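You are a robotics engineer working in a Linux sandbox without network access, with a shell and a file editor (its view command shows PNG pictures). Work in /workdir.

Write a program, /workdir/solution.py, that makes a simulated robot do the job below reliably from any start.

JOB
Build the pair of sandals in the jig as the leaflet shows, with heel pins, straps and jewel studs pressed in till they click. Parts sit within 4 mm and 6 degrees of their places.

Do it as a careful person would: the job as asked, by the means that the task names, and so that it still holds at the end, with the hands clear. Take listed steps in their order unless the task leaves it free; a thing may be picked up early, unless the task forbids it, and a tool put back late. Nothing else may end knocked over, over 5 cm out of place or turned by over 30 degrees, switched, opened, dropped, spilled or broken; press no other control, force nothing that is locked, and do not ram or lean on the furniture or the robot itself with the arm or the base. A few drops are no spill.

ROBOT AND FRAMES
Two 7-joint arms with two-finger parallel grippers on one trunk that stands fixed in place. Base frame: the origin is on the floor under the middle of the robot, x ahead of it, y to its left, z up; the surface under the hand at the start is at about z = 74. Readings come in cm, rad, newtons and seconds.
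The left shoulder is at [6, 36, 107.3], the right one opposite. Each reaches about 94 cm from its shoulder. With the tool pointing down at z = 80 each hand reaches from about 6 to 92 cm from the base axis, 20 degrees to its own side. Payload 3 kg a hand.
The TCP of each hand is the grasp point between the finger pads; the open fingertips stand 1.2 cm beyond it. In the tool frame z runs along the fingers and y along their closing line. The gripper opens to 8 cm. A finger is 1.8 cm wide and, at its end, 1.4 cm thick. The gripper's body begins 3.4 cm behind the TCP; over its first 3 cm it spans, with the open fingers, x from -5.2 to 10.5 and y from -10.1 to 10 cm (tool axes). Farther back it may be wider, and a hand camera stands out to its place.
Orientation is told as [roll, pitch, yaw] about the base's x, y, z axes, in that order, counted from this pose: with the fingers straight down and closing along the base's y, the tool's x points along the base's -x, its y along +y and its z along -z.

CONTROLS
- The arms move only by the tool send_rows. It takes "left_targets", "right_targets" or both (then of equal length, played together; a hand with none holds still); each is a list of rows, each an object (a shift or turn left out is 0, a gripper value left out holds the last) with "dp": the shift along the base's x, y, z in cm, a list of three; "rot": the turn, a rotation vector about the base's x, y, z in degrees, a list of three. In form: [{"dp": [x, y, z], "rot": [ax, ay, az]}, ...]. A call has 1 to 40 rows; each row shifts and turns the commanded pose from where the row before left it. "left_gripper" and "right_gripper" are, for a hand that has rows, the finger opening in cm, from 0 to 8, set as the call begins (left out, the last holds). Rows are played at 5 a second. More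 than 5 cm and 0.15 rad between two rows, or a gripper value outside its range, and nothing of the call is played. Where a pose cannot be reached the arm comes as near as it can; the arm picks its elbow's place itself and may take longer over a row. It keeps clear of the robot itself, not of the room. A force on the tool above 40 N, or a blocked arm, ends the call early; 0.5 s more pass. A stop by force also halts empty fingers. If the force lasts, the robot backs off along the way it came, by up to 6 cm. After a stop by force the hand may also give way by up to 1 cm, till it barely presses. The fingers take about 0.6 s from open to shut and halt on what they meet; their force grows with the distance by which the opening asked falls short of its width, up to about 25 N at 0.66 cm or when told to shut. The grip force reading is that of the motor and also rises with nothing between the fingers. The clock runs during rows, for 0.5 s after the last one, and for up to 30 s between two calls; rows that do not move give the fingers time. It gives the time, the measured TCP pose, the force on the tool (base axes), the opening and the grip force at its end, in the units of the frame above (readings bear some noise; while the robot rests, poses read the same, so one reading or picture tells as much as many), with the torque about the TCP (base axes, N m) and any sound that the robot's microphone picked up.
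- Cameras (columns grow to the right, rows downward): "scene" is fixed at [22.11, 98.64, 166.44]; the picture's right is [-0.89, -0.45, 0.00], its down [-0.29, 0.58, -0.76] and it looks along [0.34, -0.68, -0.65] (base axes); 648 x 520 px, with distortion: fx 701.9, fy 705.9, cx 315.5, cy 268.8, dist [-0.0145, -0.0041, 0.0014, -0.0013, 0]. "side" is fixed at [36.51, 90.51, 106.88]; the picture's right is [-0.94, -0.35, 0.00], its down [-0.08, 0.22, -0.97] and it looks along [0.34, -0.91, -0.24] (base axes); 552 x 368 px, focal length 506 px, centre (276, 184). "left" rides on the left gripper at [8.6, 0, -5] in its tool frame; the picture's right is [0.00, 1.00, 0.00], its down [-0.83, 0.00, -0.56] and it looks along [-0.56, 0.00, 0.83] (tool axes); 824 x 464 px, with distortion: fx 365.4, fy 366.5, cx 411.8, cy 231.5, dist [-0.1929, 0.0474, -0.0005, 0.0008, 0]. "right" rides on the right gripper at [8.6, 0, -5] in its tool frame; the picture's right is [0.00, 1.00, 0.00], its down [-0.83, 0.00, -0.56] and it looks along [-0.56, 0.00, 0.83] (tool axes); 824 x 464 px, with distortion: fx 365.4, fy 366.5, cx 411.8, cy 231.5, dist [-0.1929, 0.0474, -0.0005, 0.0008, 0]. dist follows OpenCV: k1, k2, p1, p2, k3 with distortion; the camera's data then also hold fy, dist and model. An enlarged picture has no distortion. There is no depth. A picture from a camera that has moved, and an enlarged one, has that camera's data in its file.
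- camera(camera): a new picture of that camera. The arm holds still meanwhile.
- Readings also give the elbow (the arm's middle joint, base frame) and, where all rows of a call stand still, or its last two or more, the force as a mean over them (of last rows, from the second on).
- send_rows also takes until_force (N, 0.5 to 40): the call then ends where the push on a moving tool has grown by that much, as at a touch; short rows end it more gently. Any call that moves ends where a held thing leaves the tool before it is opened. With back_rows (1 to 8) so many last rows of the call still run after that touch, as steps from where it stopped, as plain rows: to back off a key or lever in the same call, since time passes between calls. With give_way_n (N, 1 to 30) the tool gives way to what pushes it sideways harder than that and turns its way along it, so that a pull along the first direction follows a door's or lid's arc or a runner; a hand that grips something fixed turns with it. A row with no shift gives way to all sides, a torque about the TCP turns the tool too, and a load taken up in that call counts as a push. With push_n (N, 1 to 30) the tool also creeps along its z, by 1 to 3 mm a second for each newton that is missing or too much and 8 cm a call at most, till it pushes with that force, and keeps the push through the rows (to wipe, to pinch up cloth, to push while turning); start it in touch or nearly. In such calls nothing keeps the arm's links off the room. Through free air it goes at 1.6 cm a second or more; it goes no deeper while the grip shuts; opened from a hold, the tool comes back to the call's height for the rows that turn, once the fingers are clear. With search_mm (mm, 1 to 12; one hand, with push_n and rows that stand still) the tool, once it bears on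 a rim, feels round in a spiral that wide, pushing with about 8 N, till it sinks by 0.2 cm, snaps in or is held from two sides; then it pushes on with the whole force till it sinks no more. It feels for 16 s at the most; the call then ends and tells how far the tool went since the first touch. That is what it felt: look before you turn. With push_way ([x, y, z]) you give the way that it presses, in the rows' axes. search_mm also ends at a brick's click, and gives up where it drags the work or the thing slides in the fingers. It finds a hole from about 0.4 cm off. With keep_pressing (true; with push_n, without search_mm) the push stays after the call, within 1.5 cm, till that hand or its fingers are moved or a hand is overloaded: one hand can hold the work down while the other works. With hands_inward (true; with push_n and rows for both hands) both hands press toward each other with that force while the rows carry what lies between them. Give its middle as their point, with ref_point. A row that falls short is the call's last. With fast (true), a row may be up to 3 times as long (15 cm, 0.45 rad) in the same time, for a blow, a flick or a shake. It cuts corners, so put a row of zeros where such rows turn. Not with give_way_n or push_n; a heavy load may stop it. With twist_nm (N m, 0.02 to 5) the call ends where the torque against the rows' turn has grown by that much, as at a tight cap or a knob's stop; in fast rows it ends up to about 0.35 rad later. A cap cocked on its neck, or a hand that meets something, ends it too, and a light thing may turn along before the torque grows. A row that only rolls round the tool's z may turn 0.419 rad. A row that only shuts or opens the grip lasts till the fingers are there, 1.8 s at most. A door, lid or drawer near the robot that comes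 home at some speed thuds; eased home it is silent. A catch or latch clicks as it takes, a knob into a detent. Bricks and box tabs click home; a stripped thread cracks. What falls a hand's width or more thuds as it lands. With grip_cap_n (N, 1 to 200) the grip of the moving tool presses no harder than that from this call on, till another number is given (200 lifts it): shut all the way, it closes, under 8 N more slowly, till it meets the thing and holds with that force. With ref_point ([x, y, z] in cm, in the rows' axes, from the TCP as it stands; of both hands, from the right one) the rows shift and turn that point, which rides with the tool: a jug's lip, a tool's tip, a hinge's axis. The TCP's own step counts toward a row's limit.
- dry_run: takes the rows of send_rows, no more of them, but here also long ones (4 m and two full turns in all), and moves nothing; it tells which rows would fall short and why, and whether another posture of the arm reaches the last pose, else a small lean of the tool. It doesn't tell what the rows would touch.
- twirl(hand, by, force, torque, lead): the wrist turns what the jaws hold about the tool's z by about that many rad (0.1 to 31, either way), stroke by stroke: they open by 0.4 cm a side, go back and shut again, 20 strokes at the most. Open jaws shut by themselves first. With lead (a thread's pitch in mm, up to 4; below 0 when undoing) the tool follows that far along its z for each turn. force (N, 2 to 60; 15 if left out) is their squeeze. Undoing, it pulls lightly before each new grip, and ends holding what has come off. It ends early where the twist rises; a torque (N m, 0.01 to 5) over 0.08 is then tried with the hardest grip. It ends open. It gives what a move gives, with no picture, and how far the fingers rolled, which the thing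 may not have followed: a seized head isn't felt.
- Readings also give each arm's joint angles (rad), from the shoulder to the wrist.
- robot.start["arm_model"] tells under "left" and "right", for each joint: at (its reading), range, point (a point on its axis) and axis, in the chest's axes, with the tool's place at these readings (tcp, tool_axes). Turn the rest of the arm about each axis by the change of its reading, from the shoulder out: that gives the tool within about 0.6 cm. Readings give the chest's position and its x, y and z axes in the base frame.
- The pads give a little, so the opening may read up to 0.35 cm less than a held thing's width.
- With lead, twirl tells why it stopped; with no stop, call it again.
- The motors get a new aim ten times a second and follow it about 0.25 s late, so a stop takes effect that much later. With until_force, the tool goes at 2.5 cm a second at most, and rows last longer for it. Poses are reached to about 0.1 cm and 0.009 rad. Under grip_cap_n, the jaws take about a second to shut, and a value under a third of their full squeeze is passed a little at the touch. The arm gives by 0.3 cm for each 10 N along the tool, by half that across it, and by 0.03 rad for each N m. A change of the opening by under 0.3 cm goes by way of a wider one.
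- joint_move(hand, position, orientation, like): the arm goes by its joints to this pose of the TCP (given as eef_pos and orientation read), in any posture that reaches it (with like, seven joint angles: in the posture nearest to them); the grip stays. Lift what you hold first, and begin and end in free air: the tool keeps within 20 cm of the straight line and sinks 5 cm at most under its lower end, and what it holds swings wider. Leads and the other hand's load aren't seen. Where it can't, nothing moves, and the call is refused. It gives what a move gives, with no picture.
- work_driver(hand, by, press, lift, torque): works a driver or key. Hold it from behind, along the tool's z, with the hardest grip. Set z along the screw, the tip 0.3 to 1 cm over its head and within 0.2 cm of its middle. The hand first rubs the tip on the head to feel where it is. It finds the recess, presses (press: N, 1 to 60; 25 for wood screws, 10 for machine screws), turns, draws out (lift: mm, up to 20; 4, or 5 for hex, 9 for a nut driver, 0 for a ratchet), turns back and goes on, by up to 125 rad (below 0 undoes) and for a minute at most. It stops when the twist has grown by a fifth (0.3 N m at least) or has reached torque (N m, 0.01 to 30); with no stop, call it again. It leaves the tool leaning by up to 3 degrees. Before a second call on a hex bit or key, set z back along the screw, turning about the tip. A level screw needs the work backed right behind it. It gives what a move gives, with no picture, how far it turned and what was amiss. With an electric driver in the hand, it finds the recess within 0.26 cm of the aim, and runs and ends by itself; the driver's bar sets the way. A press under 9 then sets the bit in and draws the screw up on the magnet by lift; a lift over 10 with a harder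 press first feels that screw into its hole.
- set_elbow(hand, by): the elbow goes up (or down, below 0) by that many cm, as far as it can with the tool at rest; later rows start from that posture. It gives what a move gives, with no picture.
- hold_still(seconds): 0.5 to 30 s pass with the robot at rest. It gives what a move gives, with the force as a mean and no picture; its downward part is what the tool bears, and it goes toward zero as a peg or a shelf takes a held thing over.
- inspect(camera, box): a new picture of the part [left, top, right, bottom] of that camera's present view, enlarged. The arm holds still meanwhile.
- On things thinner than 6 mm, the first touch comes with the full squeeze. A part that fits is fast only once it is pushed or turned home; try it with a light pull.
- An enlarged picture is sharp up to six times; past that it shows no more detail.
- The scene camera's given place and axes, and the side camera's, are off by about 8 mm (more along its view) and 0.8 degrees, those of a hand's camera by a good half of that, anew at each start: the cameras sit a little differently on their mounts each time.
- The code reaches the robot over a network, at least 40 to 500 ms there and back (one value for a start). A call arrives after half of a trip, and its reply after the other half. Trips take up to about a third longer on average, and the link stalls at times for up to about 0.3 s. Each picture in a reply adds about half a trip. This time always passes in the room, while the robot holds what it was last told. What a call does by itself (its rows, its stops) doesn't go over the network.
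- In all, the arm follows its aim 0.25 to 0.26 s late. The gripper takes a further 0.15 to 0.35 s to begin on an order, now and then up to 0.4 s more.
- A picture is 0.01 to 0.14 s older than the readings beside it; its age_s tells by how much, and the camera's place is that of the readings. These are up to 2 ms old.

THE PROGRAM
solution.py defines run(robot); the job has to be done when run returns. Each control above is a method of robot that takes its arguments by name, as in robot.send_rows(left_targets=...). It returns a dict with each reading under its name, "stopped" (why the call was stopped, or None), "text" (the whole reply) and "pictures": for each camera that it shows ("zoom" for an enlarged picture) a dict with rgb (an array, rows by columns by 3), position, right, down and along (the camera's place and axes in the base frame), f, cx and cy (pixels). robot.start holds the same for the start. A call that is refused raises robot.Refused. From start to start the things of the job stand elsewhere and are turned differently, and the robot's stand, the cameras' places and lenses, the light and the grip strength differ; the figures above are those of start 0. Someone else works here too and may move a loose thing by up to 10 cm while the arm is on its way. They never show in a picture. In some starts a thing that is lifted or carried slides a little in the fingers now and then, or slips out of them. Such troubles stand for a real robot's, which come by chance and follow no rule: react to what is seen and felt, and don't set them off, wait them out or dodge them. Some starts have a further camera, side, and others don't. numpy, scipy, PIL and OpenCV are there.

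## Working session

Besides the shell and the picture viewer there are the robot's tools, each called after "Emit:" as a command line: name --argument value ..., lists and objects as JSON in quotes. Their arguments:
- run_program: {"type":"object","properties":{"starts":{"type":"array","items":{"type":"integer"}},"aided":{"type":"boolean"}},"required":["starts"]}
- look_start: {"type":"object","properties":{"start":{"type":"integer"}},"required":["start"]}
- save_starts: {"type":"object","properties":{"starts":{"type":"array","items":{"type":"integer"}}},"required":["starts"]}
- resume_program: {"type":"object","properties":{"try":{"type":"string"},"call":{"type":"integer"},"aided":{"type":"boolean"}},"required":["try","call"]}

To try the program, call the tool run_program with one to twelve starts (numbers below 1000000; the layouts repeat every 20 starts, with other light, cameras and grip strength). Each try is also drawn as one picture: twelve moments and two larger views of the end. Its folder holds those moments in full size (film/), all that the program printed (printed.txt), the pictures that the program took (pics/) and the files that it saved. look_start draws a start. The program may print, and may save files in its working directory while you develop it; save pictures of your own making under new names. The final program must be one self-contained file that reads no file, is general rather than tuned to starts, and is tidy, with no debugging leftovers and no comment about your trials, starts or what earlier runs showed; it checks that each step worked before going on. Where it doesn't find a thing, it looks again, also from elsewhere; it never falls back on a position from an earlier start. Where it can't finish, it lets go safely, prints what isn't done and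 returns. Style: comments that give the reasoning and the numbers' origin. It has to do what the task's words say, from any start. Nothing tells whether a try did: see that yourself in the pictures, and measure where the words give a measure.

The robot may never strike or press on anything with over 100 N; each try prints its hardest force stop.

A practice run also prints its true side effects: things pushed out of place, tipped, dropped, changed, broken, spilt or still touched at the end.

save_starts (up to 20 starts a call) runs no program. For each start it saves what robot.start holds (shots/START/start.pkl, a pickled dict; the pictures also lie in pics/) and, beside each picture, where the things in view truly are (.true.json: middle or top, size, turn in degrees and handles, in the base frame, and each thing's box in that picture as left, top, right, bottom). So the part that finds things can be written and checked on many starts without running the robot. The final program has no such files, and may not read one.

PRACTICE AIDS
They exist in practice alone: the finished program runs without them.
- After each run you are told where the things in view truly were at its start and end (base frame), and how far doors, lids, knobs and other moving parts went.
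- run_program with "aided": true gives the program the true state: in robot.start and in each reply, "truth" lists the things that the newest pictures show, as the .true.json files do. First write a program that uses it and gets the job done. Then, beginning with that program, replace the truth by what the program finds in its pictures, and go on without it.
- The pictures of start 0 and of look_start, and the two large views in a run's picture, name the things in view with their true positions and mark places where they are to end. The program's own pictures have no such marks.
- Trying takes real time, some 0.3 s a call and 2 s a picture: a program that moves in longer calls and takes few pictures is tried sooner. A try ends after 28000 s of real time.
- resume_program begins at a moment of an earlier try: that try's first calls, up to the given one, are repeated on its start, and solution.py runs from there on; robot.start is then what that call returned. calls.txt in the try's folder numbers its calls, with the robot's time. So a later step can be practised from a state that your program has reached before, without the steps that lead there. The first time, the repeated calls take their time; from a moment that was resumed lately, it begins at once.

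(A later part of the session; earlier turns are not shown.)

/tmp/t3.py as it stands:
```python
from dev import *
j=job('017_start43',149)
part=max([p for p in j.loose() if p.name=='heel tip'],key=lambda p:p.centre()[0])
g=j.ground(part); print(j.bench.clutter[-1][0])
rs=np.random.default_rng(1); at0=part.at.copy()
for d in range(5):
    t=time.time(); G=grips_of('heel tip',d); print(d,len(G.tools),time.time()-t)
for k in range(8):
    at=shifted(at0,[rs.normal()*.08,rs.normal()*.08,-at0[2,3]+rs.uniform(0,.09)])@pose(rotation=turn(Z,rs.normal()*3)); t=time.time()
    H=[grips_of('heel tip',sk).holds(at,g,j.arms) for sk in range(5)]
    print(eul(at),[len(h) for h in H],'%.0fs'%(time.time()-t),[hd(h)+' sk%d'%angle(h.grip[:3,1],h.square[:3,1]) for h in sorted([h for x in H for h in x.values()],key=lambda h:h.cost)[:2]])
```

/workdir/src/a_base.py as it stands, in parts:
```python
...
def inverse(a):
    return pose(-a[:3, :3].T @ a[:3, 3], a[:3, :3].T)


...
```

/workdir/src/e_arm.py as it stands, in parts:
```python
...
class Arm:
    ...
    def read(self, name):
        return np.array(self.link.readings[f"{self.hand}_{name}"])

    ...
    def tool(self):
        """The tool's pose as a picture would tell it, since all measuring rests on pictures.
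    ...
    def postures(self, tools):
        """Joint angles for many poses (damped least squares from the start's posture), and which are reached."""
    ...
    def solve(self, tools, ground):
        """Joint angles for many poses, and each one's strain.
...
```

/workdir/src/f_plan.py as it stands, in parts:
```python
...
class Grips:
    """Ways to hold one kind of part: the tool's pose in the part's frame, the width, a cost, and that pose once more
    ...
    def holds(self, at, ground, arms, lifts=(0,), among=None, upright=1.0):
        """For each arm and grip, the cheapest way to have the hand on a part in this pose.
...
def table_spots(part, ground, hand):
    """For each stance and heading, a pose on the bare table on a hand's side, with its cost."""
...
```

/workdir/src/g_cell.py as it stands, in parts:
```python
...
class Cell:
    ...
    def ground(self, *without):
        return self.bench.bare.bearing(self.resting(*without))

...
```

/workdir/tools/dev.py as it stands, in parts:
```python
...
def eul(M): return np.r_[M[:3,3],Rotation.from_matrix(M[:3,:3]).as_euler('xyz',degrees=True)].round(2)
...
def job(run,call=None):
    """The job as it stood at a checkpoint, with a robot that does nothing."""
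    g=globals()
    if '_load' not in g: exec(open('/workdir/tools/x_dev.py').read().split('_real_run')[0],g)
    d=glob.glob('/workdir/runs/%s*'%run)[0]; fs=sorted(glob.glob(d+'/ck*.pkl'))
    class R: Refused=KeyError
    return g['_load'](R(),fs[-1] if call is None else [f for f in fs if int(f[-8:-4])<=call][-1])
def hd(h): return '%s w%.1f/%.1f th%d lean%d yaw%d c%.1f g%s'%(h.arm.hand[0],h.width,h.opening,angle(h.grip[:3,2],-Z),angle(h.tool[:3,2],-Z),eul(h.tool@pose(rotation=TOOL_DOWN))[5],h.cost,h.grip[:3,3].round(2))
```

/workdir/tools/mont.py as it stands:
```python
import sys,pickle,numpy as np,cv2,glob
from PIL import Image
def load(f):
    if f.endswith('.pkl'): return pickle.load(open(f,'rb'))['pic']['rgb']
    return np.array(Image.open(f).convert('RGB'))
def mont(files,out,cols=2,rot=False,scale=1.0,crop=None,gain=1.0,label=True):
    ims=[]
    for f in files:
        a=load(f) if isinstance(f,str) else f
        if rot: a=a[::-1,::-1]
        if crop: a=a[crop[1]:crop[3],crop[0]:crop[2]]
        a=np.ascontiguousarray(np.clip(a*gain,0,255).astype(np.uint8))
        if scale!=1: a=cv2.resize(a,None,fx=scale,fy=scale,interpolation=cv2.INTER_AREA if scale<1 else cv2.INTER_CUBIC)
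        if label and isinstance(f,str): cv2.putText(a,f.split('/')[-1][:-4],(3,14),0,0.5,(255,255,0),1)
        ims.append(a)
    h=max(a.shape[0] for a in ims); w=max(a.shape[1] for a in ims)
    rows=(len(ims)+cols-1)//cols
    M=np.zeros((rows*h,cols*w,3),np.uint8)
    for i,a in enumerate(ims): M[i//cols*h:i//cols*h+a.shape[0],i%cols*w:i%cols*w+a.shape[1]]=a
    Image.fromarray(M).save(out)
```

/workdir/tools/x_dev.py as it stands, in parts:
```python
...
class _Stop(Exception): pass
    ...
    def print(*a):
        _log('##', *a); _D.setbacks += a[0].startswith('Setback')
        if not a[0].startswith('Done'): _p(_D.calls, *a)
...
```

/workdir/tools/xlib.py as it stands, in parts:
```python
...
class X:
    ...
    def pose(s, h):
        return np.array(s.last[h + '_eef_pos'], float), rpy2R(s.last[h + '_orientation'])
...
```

```bash
cd /workdir; cat tools/x_dev.py; cat tools/t3.py; cat tools/lg.sh; cat tools/dev.py
```

```text
# ======================= development wrapper (never in the final file)
import os as _os, json as _json, pickle as _pk, time as _time, traceback as _tb
try:
    import threadpoolctl as _tp; _tp.threadpool_limits(1)
except Exception: pass
cv2.setNumThreads(1)
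np.set_printoptions(precision=2, suppress=True, linewidth=200)
_CFG = {}
class _D: calls = 0; t = 0; f = None; nview = 0; t0 = _time.time(); job = None
def _log(*a):
    _D.f.write('%4d %4.0f %4.0f ' % (_D.calls, _D.t, _time.time() - _D.t0) + ' '.join(str(x) for x in a) + '\n'); _D.f.flush()
def _eul(M): return np.r_[M[:3, 3], Rotation.from_matrix(M[:3, :3]).as_euler('xyz', degrees=True)].round(2)
def _six(M): return np.r_[M[:3, 3], np.degrees(Rotation.from_matrix(M[:3, :3]).as_rotvec())].round(2)
class _Robot:
    def __init__(s, r): s._r = r; s.start = r.start; s.Refused = r.Refused
    def __getattr__(s, n):
        f = getattr(s._r, n)
        def g(**k):
            _D.calls += 1
            try: r = f(**k)
            except s._r.Refused as e: _log('   REFUSED', n, e); raise
            _D.t = r.get('time_s', _D.t)
            extra = {a: b for a, b in r.items() if a not in s._known and not a.startswith(('left', 'right')) and n != 'dry_run'}
            if n == 'send_rows':
                h = 'left' if 'left_targets' in k else 'right'
                if r['stopped'] or extra or any(x in k for x in ('until_force', 'push_n')) or _CFG.get('verbose'):
                    _log('      rows', h, len(k[h + '_targets']), {a: b for a, b in k.items() if 'targets' not in a}, 'stop:', r['stopped'] and r['stopped'].replace("; the commanded pose now lies on the row's line, as far along as the tool got", '').replace('the force on the tool changed by as much as was asked', 'TOUCH'), 'F', r[h + '_wrist_force'], 'op', r[h + '_opening'], {a: b for a, b in extra.items() if not a.startswith('stopped in')}, (r['text'].split('time_s')[0][-300:].strip(), r[h + '_eef_pos']) if 'push_n' in k else '')
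            if n == 'dry_run' and 'every row' not in r['text']: _log('      dry', r['text'])
            if r.get('truth'): s.truth = r['truth']
            return r
        return g
    _known = {'stops so far', 'stopped', 'text', 'time_s', 'chest position', 'chest axes', 'truth', 'pictures'}
def _vid(v):
    if not hasattr(v, 'file'):
        _D.nview += 1; v.file = _os.path.abspath('v%03d.pkl' % _D.nview)
    if not _os.path.exists(v.file):
        d = dict(v.__dict__, levels={}, bins=None, votes=None); d['rgb'] = cv2.imencode('.png', v.rgb, [cv2.IMWRITE_PNG_COMPRESSION, 1])[1]; d['valid'] = np.packbits(v.valid)
        _pk.dump(d, open(v.file, 'wb'))
    return v.file
def _vload(f, cache={}):
    if f not in cache:
        v = View.__new__(View); v.__dict__.update(_pk.load(open(f, 'rb'))); v.rgb = cv2.imdecode(v.rgb, 1); v.bins = None
        v.valid = np.unpackbits(v.valid)[:v.rgb.size // 3].reshape(v.rgb.shape[:2]); cache[f] = v
    return cache[f]
def _pd(p): return dict({k: v for k, v in p.__dict__.items() if k != 'shape'}, views=[_vid(v) for v in p.views])
def _pl(d):
    p = Part(d['name'], d['at']); p.__dict__.update(d); p.views = [_vload(f) for f in d['views']]; return p
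def _save(j):
    ix = j.bench.parts.index
    d = dict(calls=_D.calls, start=j.link.robot.start, readings={k: v for k, v in j.link.readings.items() if k != 'pictures'}, leaf=j.bench.clutter[-1], parts=[_pd(p) for p in j.bench.parts],
             phantoms=[_pd(p) for p in j.bench.phantoms], job={k: v for k, v in j.__dict__.items() if k not in ('link', 'bench', 'arms', 'seats', 'mishaps')},
             arms=[dict(base=a.base, mount=a.mount, cast=a.cast, shots=a.shots, camera=a.camera, load=a.load and (ix(a.load.part),) + tuple(a.load[1:])) for a in j.arms],
             seats=[dict({k: v for k, v in s.__dict__.items() if k not in ('step', 'support', 'nominal', 'earlier', 'usual')}, part=s.part and ix(s.part)) for s in j.seats])
    st = _os.path.abspath('start.pkl')
    if not _os.path.exists(st): _pk.dump(d['start'], open(st, 'wb'))
    d['start'] = st; _pk.dump(d, open('ck%04d.pkl' % _D.calls, 'wb'))
def _load(robot, f):
    d = _pk.load(open(f, 'rb')); robot.start = _pk.load(open(d['start'], 'rb'))
    global find_bench
    keep, find_bench = find_bench, lambda *a: pose()
    j = Job(robot); find_bench = keep
    j.link.readings = d['readings']; j.bench.put_up(d['leaf']); j.__dict__.update(d['job'])
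    j.bench.parts = [_pl(p) for p in d['parts']]; j.bench.phantoms = [_pl(p) for p in d['phantoms']]
    for a, x in zip(j.arms, d['arms']):
        a.__dict__.update(x); a.load = x['load'] and Load(j.bench.parts[x['load'][0]], *x['load'][1:])
    for s, x in zip(j.seats, d['seats']):
        s.__dict__.update(x); s.part = None if x['part'] is None else j.bench.parts[x['part']]
    _D.calls = d['calls']; return j
def _hd(h): return '%s w%.1f/%.1f th%d lean%d yaw%d c%.1f' % (h.arm.hand[0], h.width, h.opening, angle(h.grip[:3, 2], -Z), angle(h.tool[:3, 2], -Z), _eul(h.tool @ pose(rotation=TOOL_DOWN))[5], h.cost)
def _wrap(cls, name, before=None, after=None):
    f = getattr(cls, name)
    def g(self, *a, **k):
        c = before(self, *a, **k) if before else None
        r = f(self, *a, **k)
        if after: after(self, r, c, *a, **k)
        return r
    setattr(cls, name, g)
class _Stop(Exception): pass
def _ck(j):
    _save(j)
    if sum(s.part is not None for s in j.seats) >= _CFG.get('seats', 99) or _D.setbacks >= _CFG.get('setbacks', 99) or _time.time() - _D.t0 > _CFG.get('seconds', 1e9): raise _Stop
def _items(name, items):
    _pk.dump(items, open('o%04d_%s.pkl' % (_D.calls, name), 'wb'))
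def _install():
    _D.setbacks = 0
    global print
    _p = print
    def print(*a):
        _log('##', *a); _D.setbacks += a[0].startswith('Setback')
        if not a[0].startswith('Done'): _p(_D.calls, *a)
    _wrap(Job, 'put_right', _ck)
    _wrap(Arm, 'look', None, lambda s, r, c, *a, **k: (setattr(_D, 'last', (getattr(_D, 'last', []) + [r])[-4:]), s.mount[0, 3] and _vid(r)))
    _wrap(Cell, 'calibrate', None, lambda s, r, c, v: _log('calibrated', [_vid(x)[-8:-4] for x in v][::21], [(_six(a.base), _six(a.mount), (a.camera - CAMERA)[:3, 3]) for a in s.arms], 'leaf', s.bench.clutter[-1][0, :, 1].mean().round(1)))
    _wrap(Bench, 'search', lambda s, *a: len(s.parts), lambda s, r, c, v, lo, hi: _log('search', lo, hi, [_vid(x)[-8:-4] for x in v][-4:], ''.join('\n          + %s %s %.2f' % (p.name, _eul(p.at), p.score) for p in s.parts[c:]), 'missing', s.missing(), [(p.name, p.centre().round(), round(p.score, 2)) for p in r[:4]]))
    def ex(s, r, c, p):
        _log('examined', c, '->', p.name, _eul(p.at), '%.2f' % p.score, p in s.bench.parts, [_vid(v)[-8:-4] for v in _D.last[-3:]]); _items('examine', ([_vid(v) for v in p.views], [(p.name, p.at)]))
    _wrap(Cell, 'examine', lambda s, p: '%s %s %.2f' % (p.name, _eul(p.at), p.score), ex)
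    _wrap(Job, 'carry_out', lambda s, p, pl, seat: _log('PLAN', p.name, _eul(p.at), '->', seat, '%.1f' % pl.cost, _hd(pl.pick), '|', _hd(pl.put), '' if pl.meeting is None else 'HANDOVER %s' % _eul(pl.meeting)))
    def cf(s, r, c, p, arm):
        _log('   confirm', (_six(p.at @ inverse(c))[3:]), (p.at - c)[:3, 3]); _items('confirm', ([_vid(_D.last[-1])], [(p.name, p.at)]))
    _wrap(Worker, 'confirm', lambda s, p, arm: p.at.copy(), cf)
    _wrap(Worker, 'close_on', None, lambda s, r, c, p, h, t: _log('   closed', h.arm.read('opening'), 'of %.2f' % h.width, 'grip', h.arm.read('gripper_force'), 'off', _six(inverse(t) @ h.arm.tool())))
    def ml(s, r, c, arm, views, *a):
        _log('   load %.2f' % r, (arm.load.at - c)[:3, 3], _six(arm.load.at @ inverse(c))[3:], [_vid(v)[-8:-4] for v in views]); _items('load', ([_vid(v) for v in views], [(arm.load.part.name, arm.tool() @ arm.load.at)]))
    _wrap(Worker, 'measure_load', lambda s, arm, v, *a: arm.load.at.copy(), ml)
    def mb(s, r, c, seat, arm):
        sp = seat.support and seat.support.part
        _log('   support', _eul(sp.at) if sp else _six(seat.jig), 'part', _eul(arm.load.part.at)); _items('both', ([_vid(v) for v in r], [(arm.load.part.name, arm.load.part.at)] + ([(sp.name, sp.at)] if sp else [('jig', seat.jig)])))
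    _wrap(Worker, 'measure_both', None, mb)
    _wrap(Worker, 'let_go', lambda s, arm, o: _log('   let go at', _eul(arm.tool() @ arm.load.at)))
    def ins(s, r, c, seat, p):
        _log('   seat', np.round(seat.error(p), 2), _eul(p.at), 'wanted', _eul(seat.pose())); _items('seat', ([_vid(v) for v in p.views], [(p.name, p.at)]))
    _wrap(Worker, 'inspect_seat', None, ins)
    _wrap(Worker, 'shove', lambda s, p, sh: _log('SHOVE', p.name, _eul(p.at), sh.arm.hand, 'c%.1f' % sh.cost, sh.travel.round(1), sh.opening, 'lean %d' % angle(sh.start[:3, 2], -Z), _eul(sh.start)))
    _wrap(Arm, 'unwind', lambda s, g: _log('UNWIND', s.hand, s.read('joint angles'), bool(s.load)), lambda s, r, c, g: _log('   unwound', s.read('joint angles'), _six(inverse(g) @ s.tool()), s.link.readings['stopped']))
    _wrap(Cell, 'turn_aside', lambda s, a, g: _log('TURN ASIDE', a.hand, _eul(a.tool()), _eul(g)))
    _wrap(Job, 'take_note', lambda s, t: isinstance(t, ValueError) and _log(_tb.format_exc()))
    _wrap(Worker, 'press', None, lambda s, r, c, *a: _log('   pressed', s.link.clicks))
    if _CFG.get('verbose'):
        _wrap(Arm, 'follow', None, lambda s, r, c, path, *a, **k: path and _log('         arrival', _six(inverse(path[-1]) @ s.tool())))
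    global fit
    _fit = fit
    if _CFG.get('fits'):
        def fit(shape, *a, **k):
            r = _fit(shape, *a, **k)
            who = __import__('sys')._getframe(1).f_code.co_name
            if who not in ('judge', 'find_leaflet'): _log('         fit' if who != 'look_over' else '   final', who, '%.2f %.2f' % r[1:], _eul(r[0]) if who == 'look_over' else '')
            return r
_real_run = run
def run(robot):
    _CFG.update(_json.load(open('/workdir/devcfg.json'))); _D.f = open('log.txt', 'w'); _install(); robot = _Robot(robot)
    try:
        if _CFG.get('resume'):
            j = _load(robot, _CFG['resume'])
            if _CFG.get('code'): exec(open(_CFG['code']).read(), dict(globals(), j=j, robot=robot)); return
            j.work(); j.leave()
        else: _real_run(robot)
    except _Stop: _log('stopped by config')
    except Exception: _log(_tb.format_exc()); print('CRASH', _tb.format_exc()[-600:])
    _log('end, cpu %.0f' % _time.process_time(), 'rss', __import__('resource').getrusage(0).ru_maxrss // 1000)
from dev import *
def show(run,call,name,near):
    j=job(run,call)
    p=min([q for q in j.loose() if q.name==name],key=lambda q:np.linalg.norm(q.centre()[:2]-near)); print(run,name,eul(p.at))
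    g=j.ground(p); t=time.time(); G=skewed_grips(p,g,j.arms); t1=time.time()
    O=sorted([(h.cost+G.costs[h.number],h) for h in G.holds(p.at,g,j.arms).values()],key=lambda o:o[0]); print(len(G.tools),len(O),'%.1fs %.1fs'%(t1-t,time.time()-t1))
    for c,h in O[:5]:
        print('  %.1f'%c,hd(h),'skew%d'%(angle(h.grip[:3,1],h.square[:3,1])),'reach %.1f'%h.arm.reach_left(h.tool[None])[0])
    t=time.time(); o=distinct(j.options(p,None,True)); print('  options %.1fs'%(time.time()-t),[('%.1f'%c,hd(pl.pick)) for c,pl,_ in o[:2]])
if __name__=='__main__':
    show('027_start137',156,'heel tip',(39,-25))
    show('023_start65',100,'heel tip',(42,30))
    show('027_start138',146,'heel tip',(42,30))
    show('024_start67',494,'tall strap',(42,-30))
    show('027_start151',730,'stud',(10,48))
    import resource; print(resource.getrusage(0).ru_maxrss//1000)
#!/bin/bash
# lg.sh RUN [from] [to] [v]: condensed log
f=$(ls -d /workdir/runs/$1*)/log.txt
if [ -z "$4" ]; then P='arrival|  fit |confirm|closed|^ +\+ |calibrated|rows .*stop: None.*\{\} *$|rows .*TOUCH.*\{\} *$'; else P='  fit |^ +\+ '; fi
awk -v a=${2:-0} -v b=${3:-99999} '($1+0>=a && $1+0<=b) || $1+0==0' $f | grep -Ev "$P" | sed -E 's/ +/ /g; s/^ ?([0-9]+) [0-9]+ [0-9]+/\1/; s/\[ /[/g; s/ \]/]/g' | cut -c1-${W:-190}
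import sys,pickle,glob,os,json,time
sys.path.insert(0,'/workdir/tools')
for _f in sorted(glob.glob('/workdir/src/*.py')): exec(compile(open(_f).read(),_f,'exec'))
from mont import mont
np.set_printoptions(precision=3,suppress=True,linewidth=200)
def mnt(x): return pose(x[:3],Rotation.from_rotvec(x[3:]).as_matrix())
def six(M): return np.r_[M[:3,3],np.degrees(Rotation.from_matrix(M[:3,:3]).as_rotvec())]
def eul(M): return np.r_[M[:3,3],Rotation.from_matrix(M[:3,:3]).as_euler('xyz',degrees=True)].round(2)
def ld(f): return pickle.load(open(f,'rb'))
def draw(v,items,up=1,rot=True,crop=None,gain=1.2,blockers=()):
    im=np.clip(cv2.resize(v.rgb,None,fx=up,fy=up,interpolation=cv2.INTER_CUBIC)*float(gain),0,255).astype(np.uint8); P=[]
    cols=[(255,0,255),(0,255,255),(255,255,0),(255,60,60)]
    for k,(shape,at) in enumerate(items):
        e=Edges(v,shape,at,blockers,most=5000); p=(v.project(apply(at,shape.edge[e.index]))+0.5)*up-0.5; P.append(p)
        for q in p: cv2.circle(im,(int(round(q[0]*16)),int(round(q[1]*16))),10,cols[k%4],-1,cv2.LINE_AA,4)
    if crop:
        p=(v.project(apply(items[0][1],items[0][0].hull))+.5)*up-.5
        c=(p.min(0)+p.max(0))/2; w,h=crop; s=max(((p.max(0)-p.min(0))*1.4/[w,h]))
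        M=np.array([[1/s,0,w/2-c[0]/s],[0,1/s,h/2-c[1]/s]]); im=cv2.warpAffine(im,M,(w,h),flags=cv2.INTER_AREA)
    return np.ascontiguousarray(im[::-1,::-1]) if rot else im
def survey_dir(s): return '/workdir/runs/%s_start%d/'%('007' if s<10 else '008',s)
_cal=ld('/workdir/view/cal.pkl') if os.path.exists('/workdir/view/cal.pkl') else {}
def survey(s):
    V=[]
    for h in HANDS:
        b,m=_cal[s,h]
        for i in range(6):
            v=View(ld(survey_dir(s)+'%s%d.pkl'%(h[0].upper(),i))['pic'],h,m); v.name='%s%d'%(h[0].upper(),i)
            v.screens=v.local(apply(v.told@inverse(CAMERA),mesh(finger_solids(8)))); v.pose=inverse(b)@v.pose; V.append(v)
    return V
def ortho(v,xr,yr,z=0,res=.08,step=5):
    x=np.arange(xr[1],xr[0],-res); y=np.arange(yr[1],yr[0],-res); XX,YY=np.meshgrid(x,y,indexing='ij')
    P=np.stack([XX,YY,0*XX+z],-1); uv=v.project(P).astype(np.float32)
    a=np.clip(cv2.remap(v.rgb,uv[...,0],uv[...,1],cv2.INTER_LINEAR)*1.2*v.shows(P)[...,None],0,255).astype(np.uint8); g=a.copy()
    for t in np.arange(np.ceil(xr[0]/step)*step,xr[1],step):
        c=int((xr[1]-t)/res); cv2.line(g,(0,c),(len(y),c),(255,0,255),1); cv2.putText(a,'%g'%t,(2,c),0,.4,(255,255,0),1)
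    for t in np.arange(np.ceil(yr[0]/step)*step,yr[1],step):
        c=int((yr[1]-t)/res); cv2.line(g,(c,0),(c,len(x)),(255,0,255),1); cv2.putText(a,'%g'%t,(c+2,12),0,.4,(255,255,0),1)
    return cv2.addWeighted(a,.7,g,.3,0)
TN={'heel tip':'heel tip','pegged heel':'heel','left slotted sole':'left sole','right slotted sole':'right sole','bent shank':'shank','left footbed':'left footbed','right footbed':'right footbed','padded heel pin':'pin','tall silver strap':'tall strap','low glitter strap':'low strap','jewel stud':'stud'}
Y0=[2,-3,7,12,-3,7,7,2,12,7,-3,7,7,2,-3,-3,12,7,7,7]
def truth(s):
    seen={}
    for f in sorted(glob.glob(f'/workdir/shots/{s}/pics/*.true.json')+glob.glob(f'/workdir/shots/{s+20}/pics/*.true.json')):
        for t in json.load(open(f))['things']: seen[t['name'],tuple(np.round(t['centre'][:2]))]=(TN[t['name']],np.array(t['centre'])-[52.6,Y0[s%20],74],t['yaw'],t['tilt'])
    return list(seen.values())
old_survey=survey
def mkview(d):
    v=View.__new__(View); v.votes=None; v.cast=np.zeros(3); v.__dict__.update(d); v.bins=None; return v
def survey(s):
    f=sorted(glob.glob('/workdir/runs/*_start%d/survey.pkl'%s))
    V=[mkview(x) for x in ld(f[-1])['views']] if f else old_survey(s)
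    for h in HANDS:
        own=[v for v in V if v.hand==h]
        for v in own: v.cast=np.zeros(3)
        c=np.median([v.off_colour() for v in own],0)
        for v in own: v.cast=c
    return V
def world(s):
    d=ld('/workdir/view/world%d.pkl'%s); B=Bench(); B.put_up(d['leaf']); B.parts=[Part(*p) for p in d['parts']]; return B
def job(run,call=None):
    """The job as it stood at a checkpoint, with a robot that does nothing."""
    g=globals()
    if '_load' not in g: exec(open('/workdir/tools/x_dev.py').read().split('_real_run')[0],g)
    d=glob.glob('/workdir/runs/%s*'%run)[0]; fs=sorted(glob.glob(d+'/ck*.pkl'))
    class R: Refused=KeyError
    return g['_load'](R(),fs[-1] if call is None else [f for f in fs if int(f[-8:-4])<=call][-1])
def hd(h): return '%s w%.1f/%.1f th%d lean%d yaw%d c%.1f g%s'%(h.arm.hand[0],h.width,h.opening,angle(h.grip[:3,2],-Z),angle(h.tool[:3,2],-Z),eul(h.tool@pose(rotation=TOOL_DOWN))[5],h.cost,h.grip[:3,3].round(2))
```

```bash
cd /workdir; awk '$1>=168 && $1<=190' runs/028_start157/log.txt | cut -c1-260 | head -70; ls runs/028_start157 | head -50
```

```text
 168  359  779       rows right 11 {'until_force': 5} stop: None F [-0.7, -0.5, 0.3] op 5.06 {} 
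 168  359  779          arrival [ 0.1  -0.03 -0.08  0.19 -0.13 -0.17]
 169  360  780       rows right 2 {} stop: None F [-1.0, -0.4, 0.0] op 5.06 {} 
 169  360  780          arrival [-0.01 -0.03  0.05  0.19 -0.13 -0.17]
 170  364  782       rows right 8 {'grip_cap_n': 5, 'right_gripper': 0.0} stop: None F [0.1, -0.6, 0.8] op 3.9 {} 
 171  365  783       rows right 3 {'grip_cap_n': 200} stop: None F [-0.5, 0.2, 0.5] op 3.84 {} 
 171  365  783    closed 3.84 of 4.07 grip 38.6 off [-0.01 -0.06  0.03  0.22  0.29  0.21]
 172  367  785       rows right 6 {'until_force': 15} stop: None F [0.1, 0.1, -0.7] op 3.84 {} 
 172  367  785          arrival [ 0.08 -0.01  0.05  0.    0.    0.  ]
 173  367  787          fit measure_load 0.57 0.91 
 173  367  787          fit measure_load 0.24 0.91 
 173  367  787          fit measure_load 0.21 0.90 
 173  367  787          fit measure_load 0.59 0.92 
 173  367  787          fit measure_load 0.19 0.88 
 173  367  787          fit measure_load 0.51 0.92 
 173  367  787          fit measure_load 0.18 0.86 
 173  367  787          fit measure_load 0.40 0.91 
 173  367  787          fit measure_load 0.22 0.79 
 173  367  787          fit measure_load 0.52 0.96 
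 173  367  787          fit measure_load 0.61 0.95 
 173  367  787          fit measure_load 0.16 0.90 
 173  367  788          fit measure_load 0.27 0.72 
 173  367  788    load 0.57 [ 0.4  -0.08  0.34] [-1.34  5.9   2.7 ] ['v050']
 174  369  789       rows right 2 {} stop: None F [0.6, 0.5, -0.4] op 3.84 {} 
 175  369  791       dry right hand would fall short: row 3, 4, 5, 6, 7 (row 3: joint 7 at its end (1 is at the shoulder); short by 9.2 cm and 0.559 rad; another posture of the arm reaches the last pose)
 175  369  791 TURN ASIDE right [  38.82  -25.88    3.95 -176.37  -51.4    49.01] [  -9.64  -30.38    3.7  -178.53  -45.67  -46.1 ]
 176  375  796       rows right 19 {} stop: None F [-0.3, -0.3, -0.1] op 3.84 {} 
 176  375  796          arrival [ 0.01  0.3  -0.01  0.    0.    0.  ]
 176  375  796 UNWIND right [ 0.59 -0.32 -0.16  2.77  1.91  0.37  0.89] True
 177  375  796    REFUSED joint_move it found no way there; nothing moved
 177  375  796 ## Setback: it found no way there; nothing moved
 178  376  798       rows right 2 {} stop: None F [0.9, -0.2, 0.1] op 3.84 {} 
 179  376  800       dry right hand would fall short: row 3, 4, 5, 6, 7 (row 3: joint 7 at its end (1 is at the shoulder); short by 0.6 cm and 0.105 rad; another posture of the arm reaches the last pose)
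 179  376  800 TURN ASIDE right [  -7.76  -25.19   24.01 -176.37  -51.4    49.01] [  -9.64  -30.38    3.7  -178.53  -45.67  -46.1 ]
 180  379  801       rows right 2 {} stop: None F [-1.0, 0.5, -0.1] op 3.84 {} 
 180  379  801          arrival [-0.   -0.08 -0.02  0.    0.    0.  ]
 180  379  801 UNWIND right [ 0.59 -0.33 -0.16  2.78  1.93  0.37  0.88] True
 181  379  801    REFUSED joint_move it found no way there; nothing moved
 181  379  801 ## Setback: it found no way there; nothing moved
 182  380  802       rows right 2 {} stop: None F [1.0, -0.8, -0.4] op 3.84 {} 
 183  380  805       dry right hand would fall short: row 3, 4, 5, 6, 7 (row 3: joint 7 at its end (1 is at the shoulder); short by 0.6 cm and 0.105 rad; another posture of the arm reaches the last pose)
 183  380  805 TURN ASIDE right [  -8.07  -24.97   24.02 -176.37  -51.4    49.01] [  -9.64  -30.38    3.7  -178.53  -45.67  -46.1 ]
 184  382  806       rows right 2 {} stop: None F [0.3, -0.7, 0.0] op 3.85 {} 
 184  382  806          arrival [-0.06 -0.15  0.06  0.    0.    0.  ]
 184  382  806 UNWIND right [ 0.59 -0.33 -0.15  2.78  1.93  0.37  0.87] True
 185  382  806    REFUSED joint_move it found no way there; nothing moved
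 185  382  806 ## Setback: it found no way there; nothing moved
 186  384  807       rows right 2 {} stop: None F [0.2, 0.0, -0.5] op 3.85 {} 
 187  384  810       dry right hand would fall short: row 3, 4, 5, 6, 7 (row 3: joint 7 at its end (1 is at the shoulder); short by 0.2 cm and 0.07 rad; another posture of the arm reaches the last pose)
 187  384  810 TURN ASIDE right [  -8.12  -24.9    23.92 -176.37  -51.4    49.01] [  -9.64  -30.38    3.7  -178.53  -45.67  -46.1 ]
 188  386  811       rows right 2 {} stop: None F [-0.2, -0.1, -0.3] op 3.84 {} 
 188  386  811          arrival [-0.03  0.03 -0.07  0.    0.    0.  ]
 188  386  811 UNWIND right [ 0.59 -0.33 -0.16  2.78  1.92  0.37  0.88] True
 189  386  812    REFUSED joint_move it found no way there; nothing moved
 189  386  812 ## Setback: it found no way there; nothing moved
 190  388  813       rows right 2 {} stop: None F [0.1, 0.6, -0.3] op 3.84 {} 
calls.txt
ck0065.pkl
ck0083.pkl
ck0109.pkl
ck0130.pkl
ck0161.pkl
ck0177.pkl
ck0181.pkl
ck0185.pkl
ck0189.pkl
ck0193.pkl
ck0197.pkl
ck0201.pkl
ck0205.pkl
ck0209.pkl
ck0213.pkl
ck0217.pkl
ck0221.pkl
film.png
log.txt
o0041_examine.pkl
o0053_examine.pkl
o0071_confirm.pkl
o0077_load.pkl
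o0089_examine.pkl
o0095_confirm.pkl
o0103_load.pkl
o0115_examine.pkl
o0119_confirm.pkl
o0124_load.pkl
o0136_examine.pkl
o0140_confirm.pkl
o0147_load.pkl
o0153_both.pkl
o0153_load.pkl
o0161_seat.pkl
o0166_confirm.pkl
o0173_load.pkl
printed.txt
solution.py
start.pkl
v001.pkl
v002.pkl
v003.pkl
v004.pkl
v005.pkl
v006.pkl
v007.pkl
v008.pkl
v009.pkl
```

```bash
cd /workdir/tools; export OMP_NUM_THREADS=1 PYTHONPATH=$PYTHONPATH:/workdir/tools; cat > t4.py <<'E'
from dev import *
j=job('028_start157',177); arm=j.arms[1]
print(arm.read('joint angles'), eul(arm.tool()))
def P(e): return pose(e[:3],Rotation.from_euler('xyz',e[3:],degrees=True).as_matrix())
here=P([38.82,-25.88,3.95,-176.37,-51.4,49.01]); goal=P([-9.64,-30.38,3.7,-178.53,-45.67,-46.1])
T=np.array([here,arm.tool(),goal,pose((-8,-25,24),goal[:3,:3])])
print(arm.postures(T)); print(arm.solve(T,j.ground())[1]); print(T[:,:3,2])
part=arm.load.part; ground=j.ground()
grips = Grips(part.shape, [(inverse(arm.load.at), arm.load.width, 0, inverse(arm.load.at))])
for cost,at in table_spots(part,ground,arm.hand):
    for k,h in grips.holds(at,ground,[arm],(0,0.1,0.25,0.5,1,2)).items(): print(cost,eul(at),hd(h),h.joints)
E
python t4.py; grep -l "TURN ASIDE" ../runs/*/log.txt; grep -h -A3 "UNWIND" ../runs/02[3-8]*/log.txt | grep -E "UNWIND|unwound|REFUSED" | cut -c1-170 | awk '!s[$5 $6 $7 $8]++' | head -50
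```

```text
[ 0.59 -0.32 -0.16  2.77  1.91  0.37  0.89] [  -7.77  -25.19   24.01 -176.37  -51.4    49.01]
(array([[ 0.05,  1.41,  0.2 ,  0.74,  0.94,  0.6 , -4.69],
       [ 0.48, -0.32, -0.05,  2.78,  1.91,  0.41, -5.38],
       [ 0.39,  0.34,  0.14,  2.61, -1.67,  0.81, -0.24],
       [ 0.42, -0.21,  0.25,  2.64, -1.03,  0.9 , -0.93]]), array([ True,  True,  True,  True]))
[ inf  inf 0.88 0.41]
[[ 0.46  0.63 -0.62]
 [ 0.46  0.63 -0.62]
 [ 0.51 -0.5  -0.7 ]
 [ 0.51 -0.5  -0.7 ]]
0.04 [ -8.85 -30.74  -0.     0.     0.    60.  ] r w3.9/4.9 th45 lean45 yaw133 c3.3 g[-0.08  0.87  1.7 ] [ 0.41  0.41  0.12  2.58 -1.7   0.81 -0.19]
0.04 [ -9.  -30.7  -0.    0.    0.   90. ] r w3.9/4.9 th45 lean45 yaw163 c4.6 g[-0.08  0.87  1.7 ] [ 0.24  0.34  0.18  2.7  -2.36  0.75 -0.15]
0.04 [ -9.26 -30.85  -0.     0.     0.   150.  ] r w3.9/4.9 th45 lean45 yaw-136 c3.3 g[-0.08  0.87  1.7 ] [0.16 0.37 0.02 2.68 2.46 0.72 0.1 ]
../runs/027_start123/log.txt
../runs/027_start132/log.txt
../runs/027_start154/log.txt
../runs/028_start151/log.txt
../runs/028_start157/log.txt
  61  110  357 UNWIND left [-1.28 -0.42  0.74  2.57  0.36  0.92 -0.8 ] [  9.29  27.38 138.61]
  62  113  360    unwound [-0.48 -0.31 -0.04  2.58 -0.01  0.87 -0.51] [  4.29  35.48 140.11] [-0.03 -0.04  0.02 -0.   -0.06 -0.23] None time_s: 112.6
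  80  160  424 UNWIND right [-1.23 -0.41  0.7   2.57  0.33  0.92 -0.77] [  8.61 -27.67 138.62]
  81  162  426    unwound [-0.41 -0.32 -0.11  2.58 -0.05  0.88 -0.48] [  3.84 -35.64 140.02] [-0.04  0.02  0.02 -0.11 -0.    0.  ] None time_s: 162.2
 467  879 1403 UNWIND right [-2.51  0.7   2.04  2.53 -0.7   1.09  0.02] [ -4.08 -52.15 134.02]
 468  884 1406    unwound [-0.42 -0.32 -0.1   2.58 -0.03  0.87 -0.49] [  3.83 -35.99 139.83] [-0.05  0.01 -0.01  0.   -0.12  0.17] None time_s: 883.5
 245  406  727 UNWIND left [ 1.7   0.49 -2.25  2.56  0.47  0.96 -0.89] [ 11.22  24.95 137.55]
 246  411  731    unwound [-0.46 -0.31 -0.07  2.58 -0.02  0.87 -0.52] [  4.08  35.6  139.95] [-0.04 -0.02  0.02 -0.06 -0.11  0.  ] None time_s: 410.8
 324  548  922 UNWIND right [ 1.67  0.51 -2.22  2.56  0.49  0.97 -0.91] [ 11.71 -24.49 137.22]
 325  553  926    unwound [-0.49 -0.31 -0.04  2.58 -0.02  0.88 -0.52] [  4.05 -35.44 139.99] [-0.01 -0.01 -0.04 -0.11  0.23  0.11] None time_s: 552.9
 601 1122 1727 UNWIND right [ 0.98 -1.41 -1.22  2.46 -1.19  1.67  0.35] [ -4.74 -65.81 115.08]
 602 1125 1729    unwound [-0.49 -0.32 -0.04  2.58 -0.02  0.88 -0.52] [  3.68 -35.39 140.05] [-0.02 -0.03 -0.08  0.17 -0.   -0.29] None time_s: 1125.0
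 665 1277 1913 UNWIND right [ 1.94  0.4  -2.48  2.57  0.31  0.92 -0.77] [  8.39 -28.36 138.87]
 666 1282 1916    unwound [-0.46 -0.32 -0.07  2.58 -0.03  0.88 -0.51] [  4.16 -35.6  139.94] [-0.05 -0.03 -0.01  0.06  0.11 -0.  ] None time_s: 1282.5
  79  169  640 UNWIND right [-2.59  0.61  2.09  2.54 -0.61  1.03 -0.06] [ -3.13 -49.7  135.37]
  80  174  643    unwound [-0.46 -0.31 -0.07  2.57 -0.02  0.88 -0.51] [  4.04 -35.87 140.13] [-0.03  0.02 -0.02  0.11 -0.    0.11] None time_s: 174.2
 234  465  972 UNWIND left [ 1.87  0.41 -2.41  2.57  0.34  0.92 -0.79] [  9.14  27.5  138.58]
 235  471  976    unwound [-0.47 -0.31 -0.05  2.58 -0.02  0.88 -0.52] [  4.04  35.63 139.85] [ 0.01  0.01  0.03  0.17  0.06 -0.  ] None time_s: 470.6
 471  972 1581 UNWIND left [-2.6   0.61  2.1   2.54 -0.61  1.03 -0.05] [ -2.8   49.74 135.74]
 569 1191 1862 UNWIND right [ 1.93  0.4  -2.47  2.57  0.31  0.92 -0.78] [  8.74 -28.34 138.77]
 570 1198 1866    unwound [-0.44 -0.32 -0.09  2.57 -0.04  0.88 -0.5 ] [  3.93 -35.63 139.83] [-0.03 -0.   -0.04  0.23  0.11  0.17] None time_s: 1198.0
 130  339  873 UNWIND left [-2.58  0.64  2.09  2.54 -0.64  1.05 -0.04] [ -3.42  50.46 135.02]
 131  344  876    unwound [-0.52 -0.32 -0.01  2.58 -0.01  0.88 -0.53] [  4.07  35.04 139.94] [ 0.   -0.02  0.01 -0.11 -0.    0.11] None time_s: 343.5
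 487  953 1564 UNWIND right [ 0.92 -1.24 -1.23  2.47 -1.1   1.51  0.29] [ -5.51 -63.6  120.1 ]
 488  956 1566    unwound [-0.42 -0.31 -0.11  2.57 -0.04  0.88 -0.5 ] [  3.65 -36.06 139.54] [ 0.01 -0.01 -0.01 -0.11  0.   -0.06] None time_s: 956.2
 493  978 1587 UNWIND right [-1.53 -0.56  0.97  2.55  0.54  1.   -0.94] [ 12.23 -23.21 136.79]
 494  981 1588    unwound [-0.43 -0.32 -0.11  2.58 -0.04  0.88 -0.49] [  3.59 -35.91 140.02] [ 0.01  0.01 -0.03 -0.34 -0.06  0.17] None time_s: 980.7
 535 1038 1659 UNWIND left [ 1.82  0.45 -2.36  2.57  0.38  0.95 -0.82] [  9.69  26.5  138.3 ]
 536 1043 1662    unwound [-0.51 -0.32 -0.02  2.58 -0.    0.89 -0.53] [  4.01  35.14 140.14] [ 0.03  0.02 -0.02  0.23  0.    0.17] None time_s: 1043.0
  78  172  615 UNWIND left [-1.39 -0.46  0.85  2.57  0.43  0.94 -0.87] [ 10.36  25.99 137.88]
  79  174  617    unwound [-0.47 -0.31 -0.07  2.59 -0.02  0.86 -0.52] [  4.    35.74 139.75] [-0.05  0.01  0.03 -0.11 -0.23  0.  ] None time_s: 174.0
 305  590 1106 UNWIND left [ 1.44  0.72 -2.03  2.53  0.73  1.1  -1.09] [ 15.45  19.43 133.69]
 650 1329 2012 UNWIND right [ 0.82 -0.99 -1.22  2.49 -0.95  1.31  0.19] [ -5.39 -59.52 126.81]
 651 1332 2014    unwound [-0.48 -0.3  -0.05  2.57 -0.02  0.88 -0.51] [  4.24 -35.5  140.07] [-0.04  0.03  0.02 -0.11 -0.    0.17] None time_s: 1331.7
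  52  118  588 UNWIND right [-1.46 -0.52  0.91  2.57  0.51  0.97 -0.92] [ 11.36 -23.9  137.17]
  53  121  590    unwound [-0.41 -0.32 -0.12  2.59 -0.04  0.87 -0.5 ] [  3.45 -36.2  139.79] [-0.05  0.   -0.03 -0.06 -0.    0.17] None time_s: 120.9
 281  594 1198 UNWIND left [ 1.94  0.4  -2.48  2.57  0.31  0.92 -0.77] [  8.51  28.22 139.06]
 282  599 1200    unwound [-0.49 -0.33 -0.04  2.59 -0.01  0.87 -0.52] [  3.98  34.97 139.86] [ 0.02 -0.03  0.04 -0.11 -0.23  0.23] None time_s: 598.9
 431  888 1541 UNWIND right [ 0.81 -1.03 -1.21  2.51 -0.96  1.33  0.2 ] [ -6.01 -59.79 125.95]
 432  891 1543    unwound [-0.41 -0.33 -0.12  2.59 -0.04  0.88 -0.5 ] [  3.51 -35.72 139.7 ] [-0.04  0.02  0.03  0.06  0.   -0.11] None time_s: 891.2
 602 1218 1942 UNWIND right [ 1.82  0.44 -2.36  2.57  0.38  0.94 -0.83] [  9.78 -26.64 138.64]
 603 1223 1944    unwound [-0.42 -0.32 -0.12  2.58 -0.04  0.88 -0.5 ] [  3.69 -35.88 139.81] [-0.04 -0.08 -0.04  0.11 -0.11 -0.  ] None time_s: 1222.8
  62  132  611 UNWIND left [-1.45 -0.5   0.91  2.56  0.48  0.96 -0.9 ] [ 11.26  24.54 137.3 ]
 183  430  984 UNWIND left [ 1.86  0.42 -2.39  2.57  0.36  0.92 -0.81] [  9.33  26.95 138.66]
 184  434  987    unwound [-0.48 -0.31 -0.05  2.58 -0.02  0.88 -0.51] [  4.2   35.45 139.76] [-0.04 -0.    0.03  0.11  0.23 -0.11] None time_s: 434.4
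 234  529 1100 UNWIND left [-1.2  -0.39  0.66  2.57  0.32  0.9  -0.77] [  8.56  28.66 138.93]
 528 1089 1774 UNWIND right [ 0.88 -1.18 -1.22  2.48 -1.06  1.46  0.26] [ -5.91 -62.48 121.98]
 529 1092 1776    unwound [-0.46 -0.33 -0.07  2.58 -0.03  0.88 -0.51] [  3.73 -35.56 139.8 ] [-0.04  0.03  0.01  0.17  0.   -0.06] None time_s: 1092.1
 703 1433 2169 UNWIND right [ 1.92  0.41 -2.45  2.57  0.33  0.91 -0.79] [  8.82 -27.64 138.92]
  64  149  574 UNWIND left [-1.27 -0.42  0.73  2.57  0.35  0.92 -0.8 ] [  9.03  27.39 138.52]
```

```bash
cd /workdir; for r in 027_start123 027_start132 027_start154 028_start151; do echo == $r; grep -B2 -A6 "TURN ASIDE" runs/$r/log.txt | grep -v arrival | sed -E 's/ +/ /g' | cut -c1-230 | head -12; done; grep -h " dry " runs/02[4-8]*/log.txt | grep -v "028_start157" | sed -E 's/ +/ /g' | cut -c1-200 | awk '!s[$4 $5 $6 $7 $8 $9 $10 $11 $12 $13]++' | head -40
```

```text
== 027_start123
 349 669 1223 load 0.71 [-0.25 0. 0.15] [ 0.55 -0.73 0.25] ['v094']
 350 669 1224 dry right hand would fall short: row 5, 6, 7 (row 5: joint 1 at its end (1 is at the shoulder); short by 4.8 cm and 0.733 rad; another posture of the arm reaches the last pose)
 350 669 1224 TURN ASIDE right [ -7.82 -2.1 18.27 150.61 45.62 -128.92] [ 2.01 4.99 8.61 179.67 -1.06 -0.11]
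 352 672 1226 rows right 7 {} stop: None F [-0.9, 0.2, -0.1] op 1.44 {} 
 352 672 1226 UNWIND right [ 1.7 -1.11 -1.59 2.72 -0.59 0.36 -0.53] True
 353 677 1229 unwound [ 0.44 -0.16 0.1 2.52 0. 0.77 -2.59] [ 0.04 -0.17 0.03 -0.23 0.03 0.14] None
 354 680 1231 rows right 10 {} stop: None F [-0.7, 0.5, 0.7] op 1.44 {} 
== 027_start132
 499 921 1498 load 1.00 [-0.12 0. 0.07] [ 1.7 -0.26 -0. ] ['v132']
 500 921 1500 dry right hand would fall short: row 3, 4, 5 (row 3: joint 7 at its end (1 is at the shoulder); short by 2.1 cm and 0.873 rad; another posture of the arm reaches the last pose)
 500 921 1500 TURN ASIDE right [ -7.25 -0.03 19.41 144.63 -8.91 105.88] [ -0. 4.89 12.85 178.02 -0.19 -14.41]
 502 924 1502 rows right 7 {} stop: None F [0.2, 0.5, 0.1] op 3.21 {} 
 502 924 1502 UNWIND right [ 0.96 -0.32 -0.82 2.77 -1.59 0.01 -3.25] True
 503 927 1504 unwound [ 0.3 -0.23 0.14 2.57 0.01 0.81 -2.46] [-0.1 0.09 0.07 -0.02 -0.19 -0.24] None
 504 930 1506 rows right 9 {} stop: None F [0.8, 0.2, -0.2] op 3.21 {} 
== 027_start154
 676 1401 1938 rows right 2 {} stop: None F [-0.4, 0.2, -0.8] op 6.34 {} 
 677 1401 1943 dry right hand would fall short: row 5, 6, 7 (row 5: joint 7 at its end (1 is at the shoulder); short by 5.3 cm and 0.628 rad; another posture of the arm reaches the last pose)
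 677 1401 1943 TURN ASIDE right [ 36.04 -32.31 4.9 -177.7 16.39 -155.9 ] [ -9.94 -16.62 4.37 -177.57 22.36 163.21]
 679 1408 1947 rows right 13 {} stop: None F [0.1, 0.4, -0.6] op 6.34 {} 
 679 1408 1947 UNWIND right [ 0.47 -0.45 -0.31 2.87 -0.25 0.42 -0.04] True
 680 1410 1949 unwound [-0.01 -0.45 0.26 2.89 -0.32 0.39 0.82] [-0. -0.03 0.02 -0.12 0.05 -0.25] None
 681 1420 1955 rows right 40 {} stop: None F [0.5, 0.2, 0.3] op 6.34 {} 
 682 1424 1958 rows right 7 {} stop: None F [0.0, -0.1, 1.0] op 6.34 {} 
== 028_start151
 726 1214 1974 load 0.78 [ 0.01 0.03 -0.05] [-0.25 5.43 0.1 ] ['v181']
 727 1214 1975 dry right hand would fall short: row 5, 6, 7 (row 5: joint 1 at its end (1 is at the shoulder); short by 7.1 cm and 0.698 rad; another posture of the arm reaches the last pose)
 727 1214 1975 TURN ASIDE right [ 29.08 -35.33 5.03 176.21 9.1 171.23] [ 16.18 -5.08 6.03 -179.46 14.11 -0.19]
 728 1218 1978 rows right 12 {} stop: None F [0.4, -0.3, -0.9] op 6.07 {} 
 728 1218 1978 UNWIND right [ 1.52 -0.62 -1.12 2.65 -0.87 0.81 1.21] True
 729 1224 1985 unwound [ 0.32 -0.11 0.08 2.42 0.13 1.06 -2.82] [ 0.05 0.11 0.05 0.14 -0.16 -0.11] None
 730 1227 1987 rows right 11 {} stop: None F [-0.3, 0.2, -0.3] op 6.07 {} 
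 399 711 1158 dry right hand would fall short: row 3, 4, 5, 6, 7, 8, 9, 10 (row 3: joint 5, 6 at its end (1 is at the shoulder); short by 7.5 cm and 0.297 rad; another posture of the arm reaches the l
 545 1102 1748 dry right hand would fall short: row 5, 6, 7 (row 5: the arm would meet the other arm; short by 14.7 cm and 0.262 rad; no clear posture reaches the last pose from here; it does with the
 166 401 945 dry right hand would fall short: row 3, 4, 5 (row 3: the arm would meet the other arm; short by 4.0 cm and 0.052 rad; no clear posture reaches the last pose from here; it does with the to
 504 1040 1726 dry right hand would fall short: row 12, 13, 14 (row 12: joint 1 at its end (1 is at the shoulder); short by 0.6 cm and 0.07 rad; another posture of the arm reaches the last pose)
 506 1040 1730 dry right hand would fall short: row 10, 11, 12 (row 10: joint 1 at its end (1 is at the shoulder); short by 2.9 cm and 0.192 rad; another posture of the arm reaches the last pose)
 162 406 822 dry left hand would fall short: row 5, 6, 7 (row 5: the arm would meet the other arm; short by 8.9 cm and 0.087 rad; no clear posture reaches the last pose from here; it does with the too
 708 1738 2315 dry left hand would fall short: row 3, 4, 5 (row 3: the arm would meet the other arm; short by 1.6 cm and 0.017 rad; no clear posture reaches the last pose from here; it does with the t
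 688 1152 1970 dry left hand would fall short: row 4, 5, 6, 7 (row 4: the arm would meet the other arm; short by 7.5 cm and 0.105 rad; no clear posture reaches the last pose from here)
```

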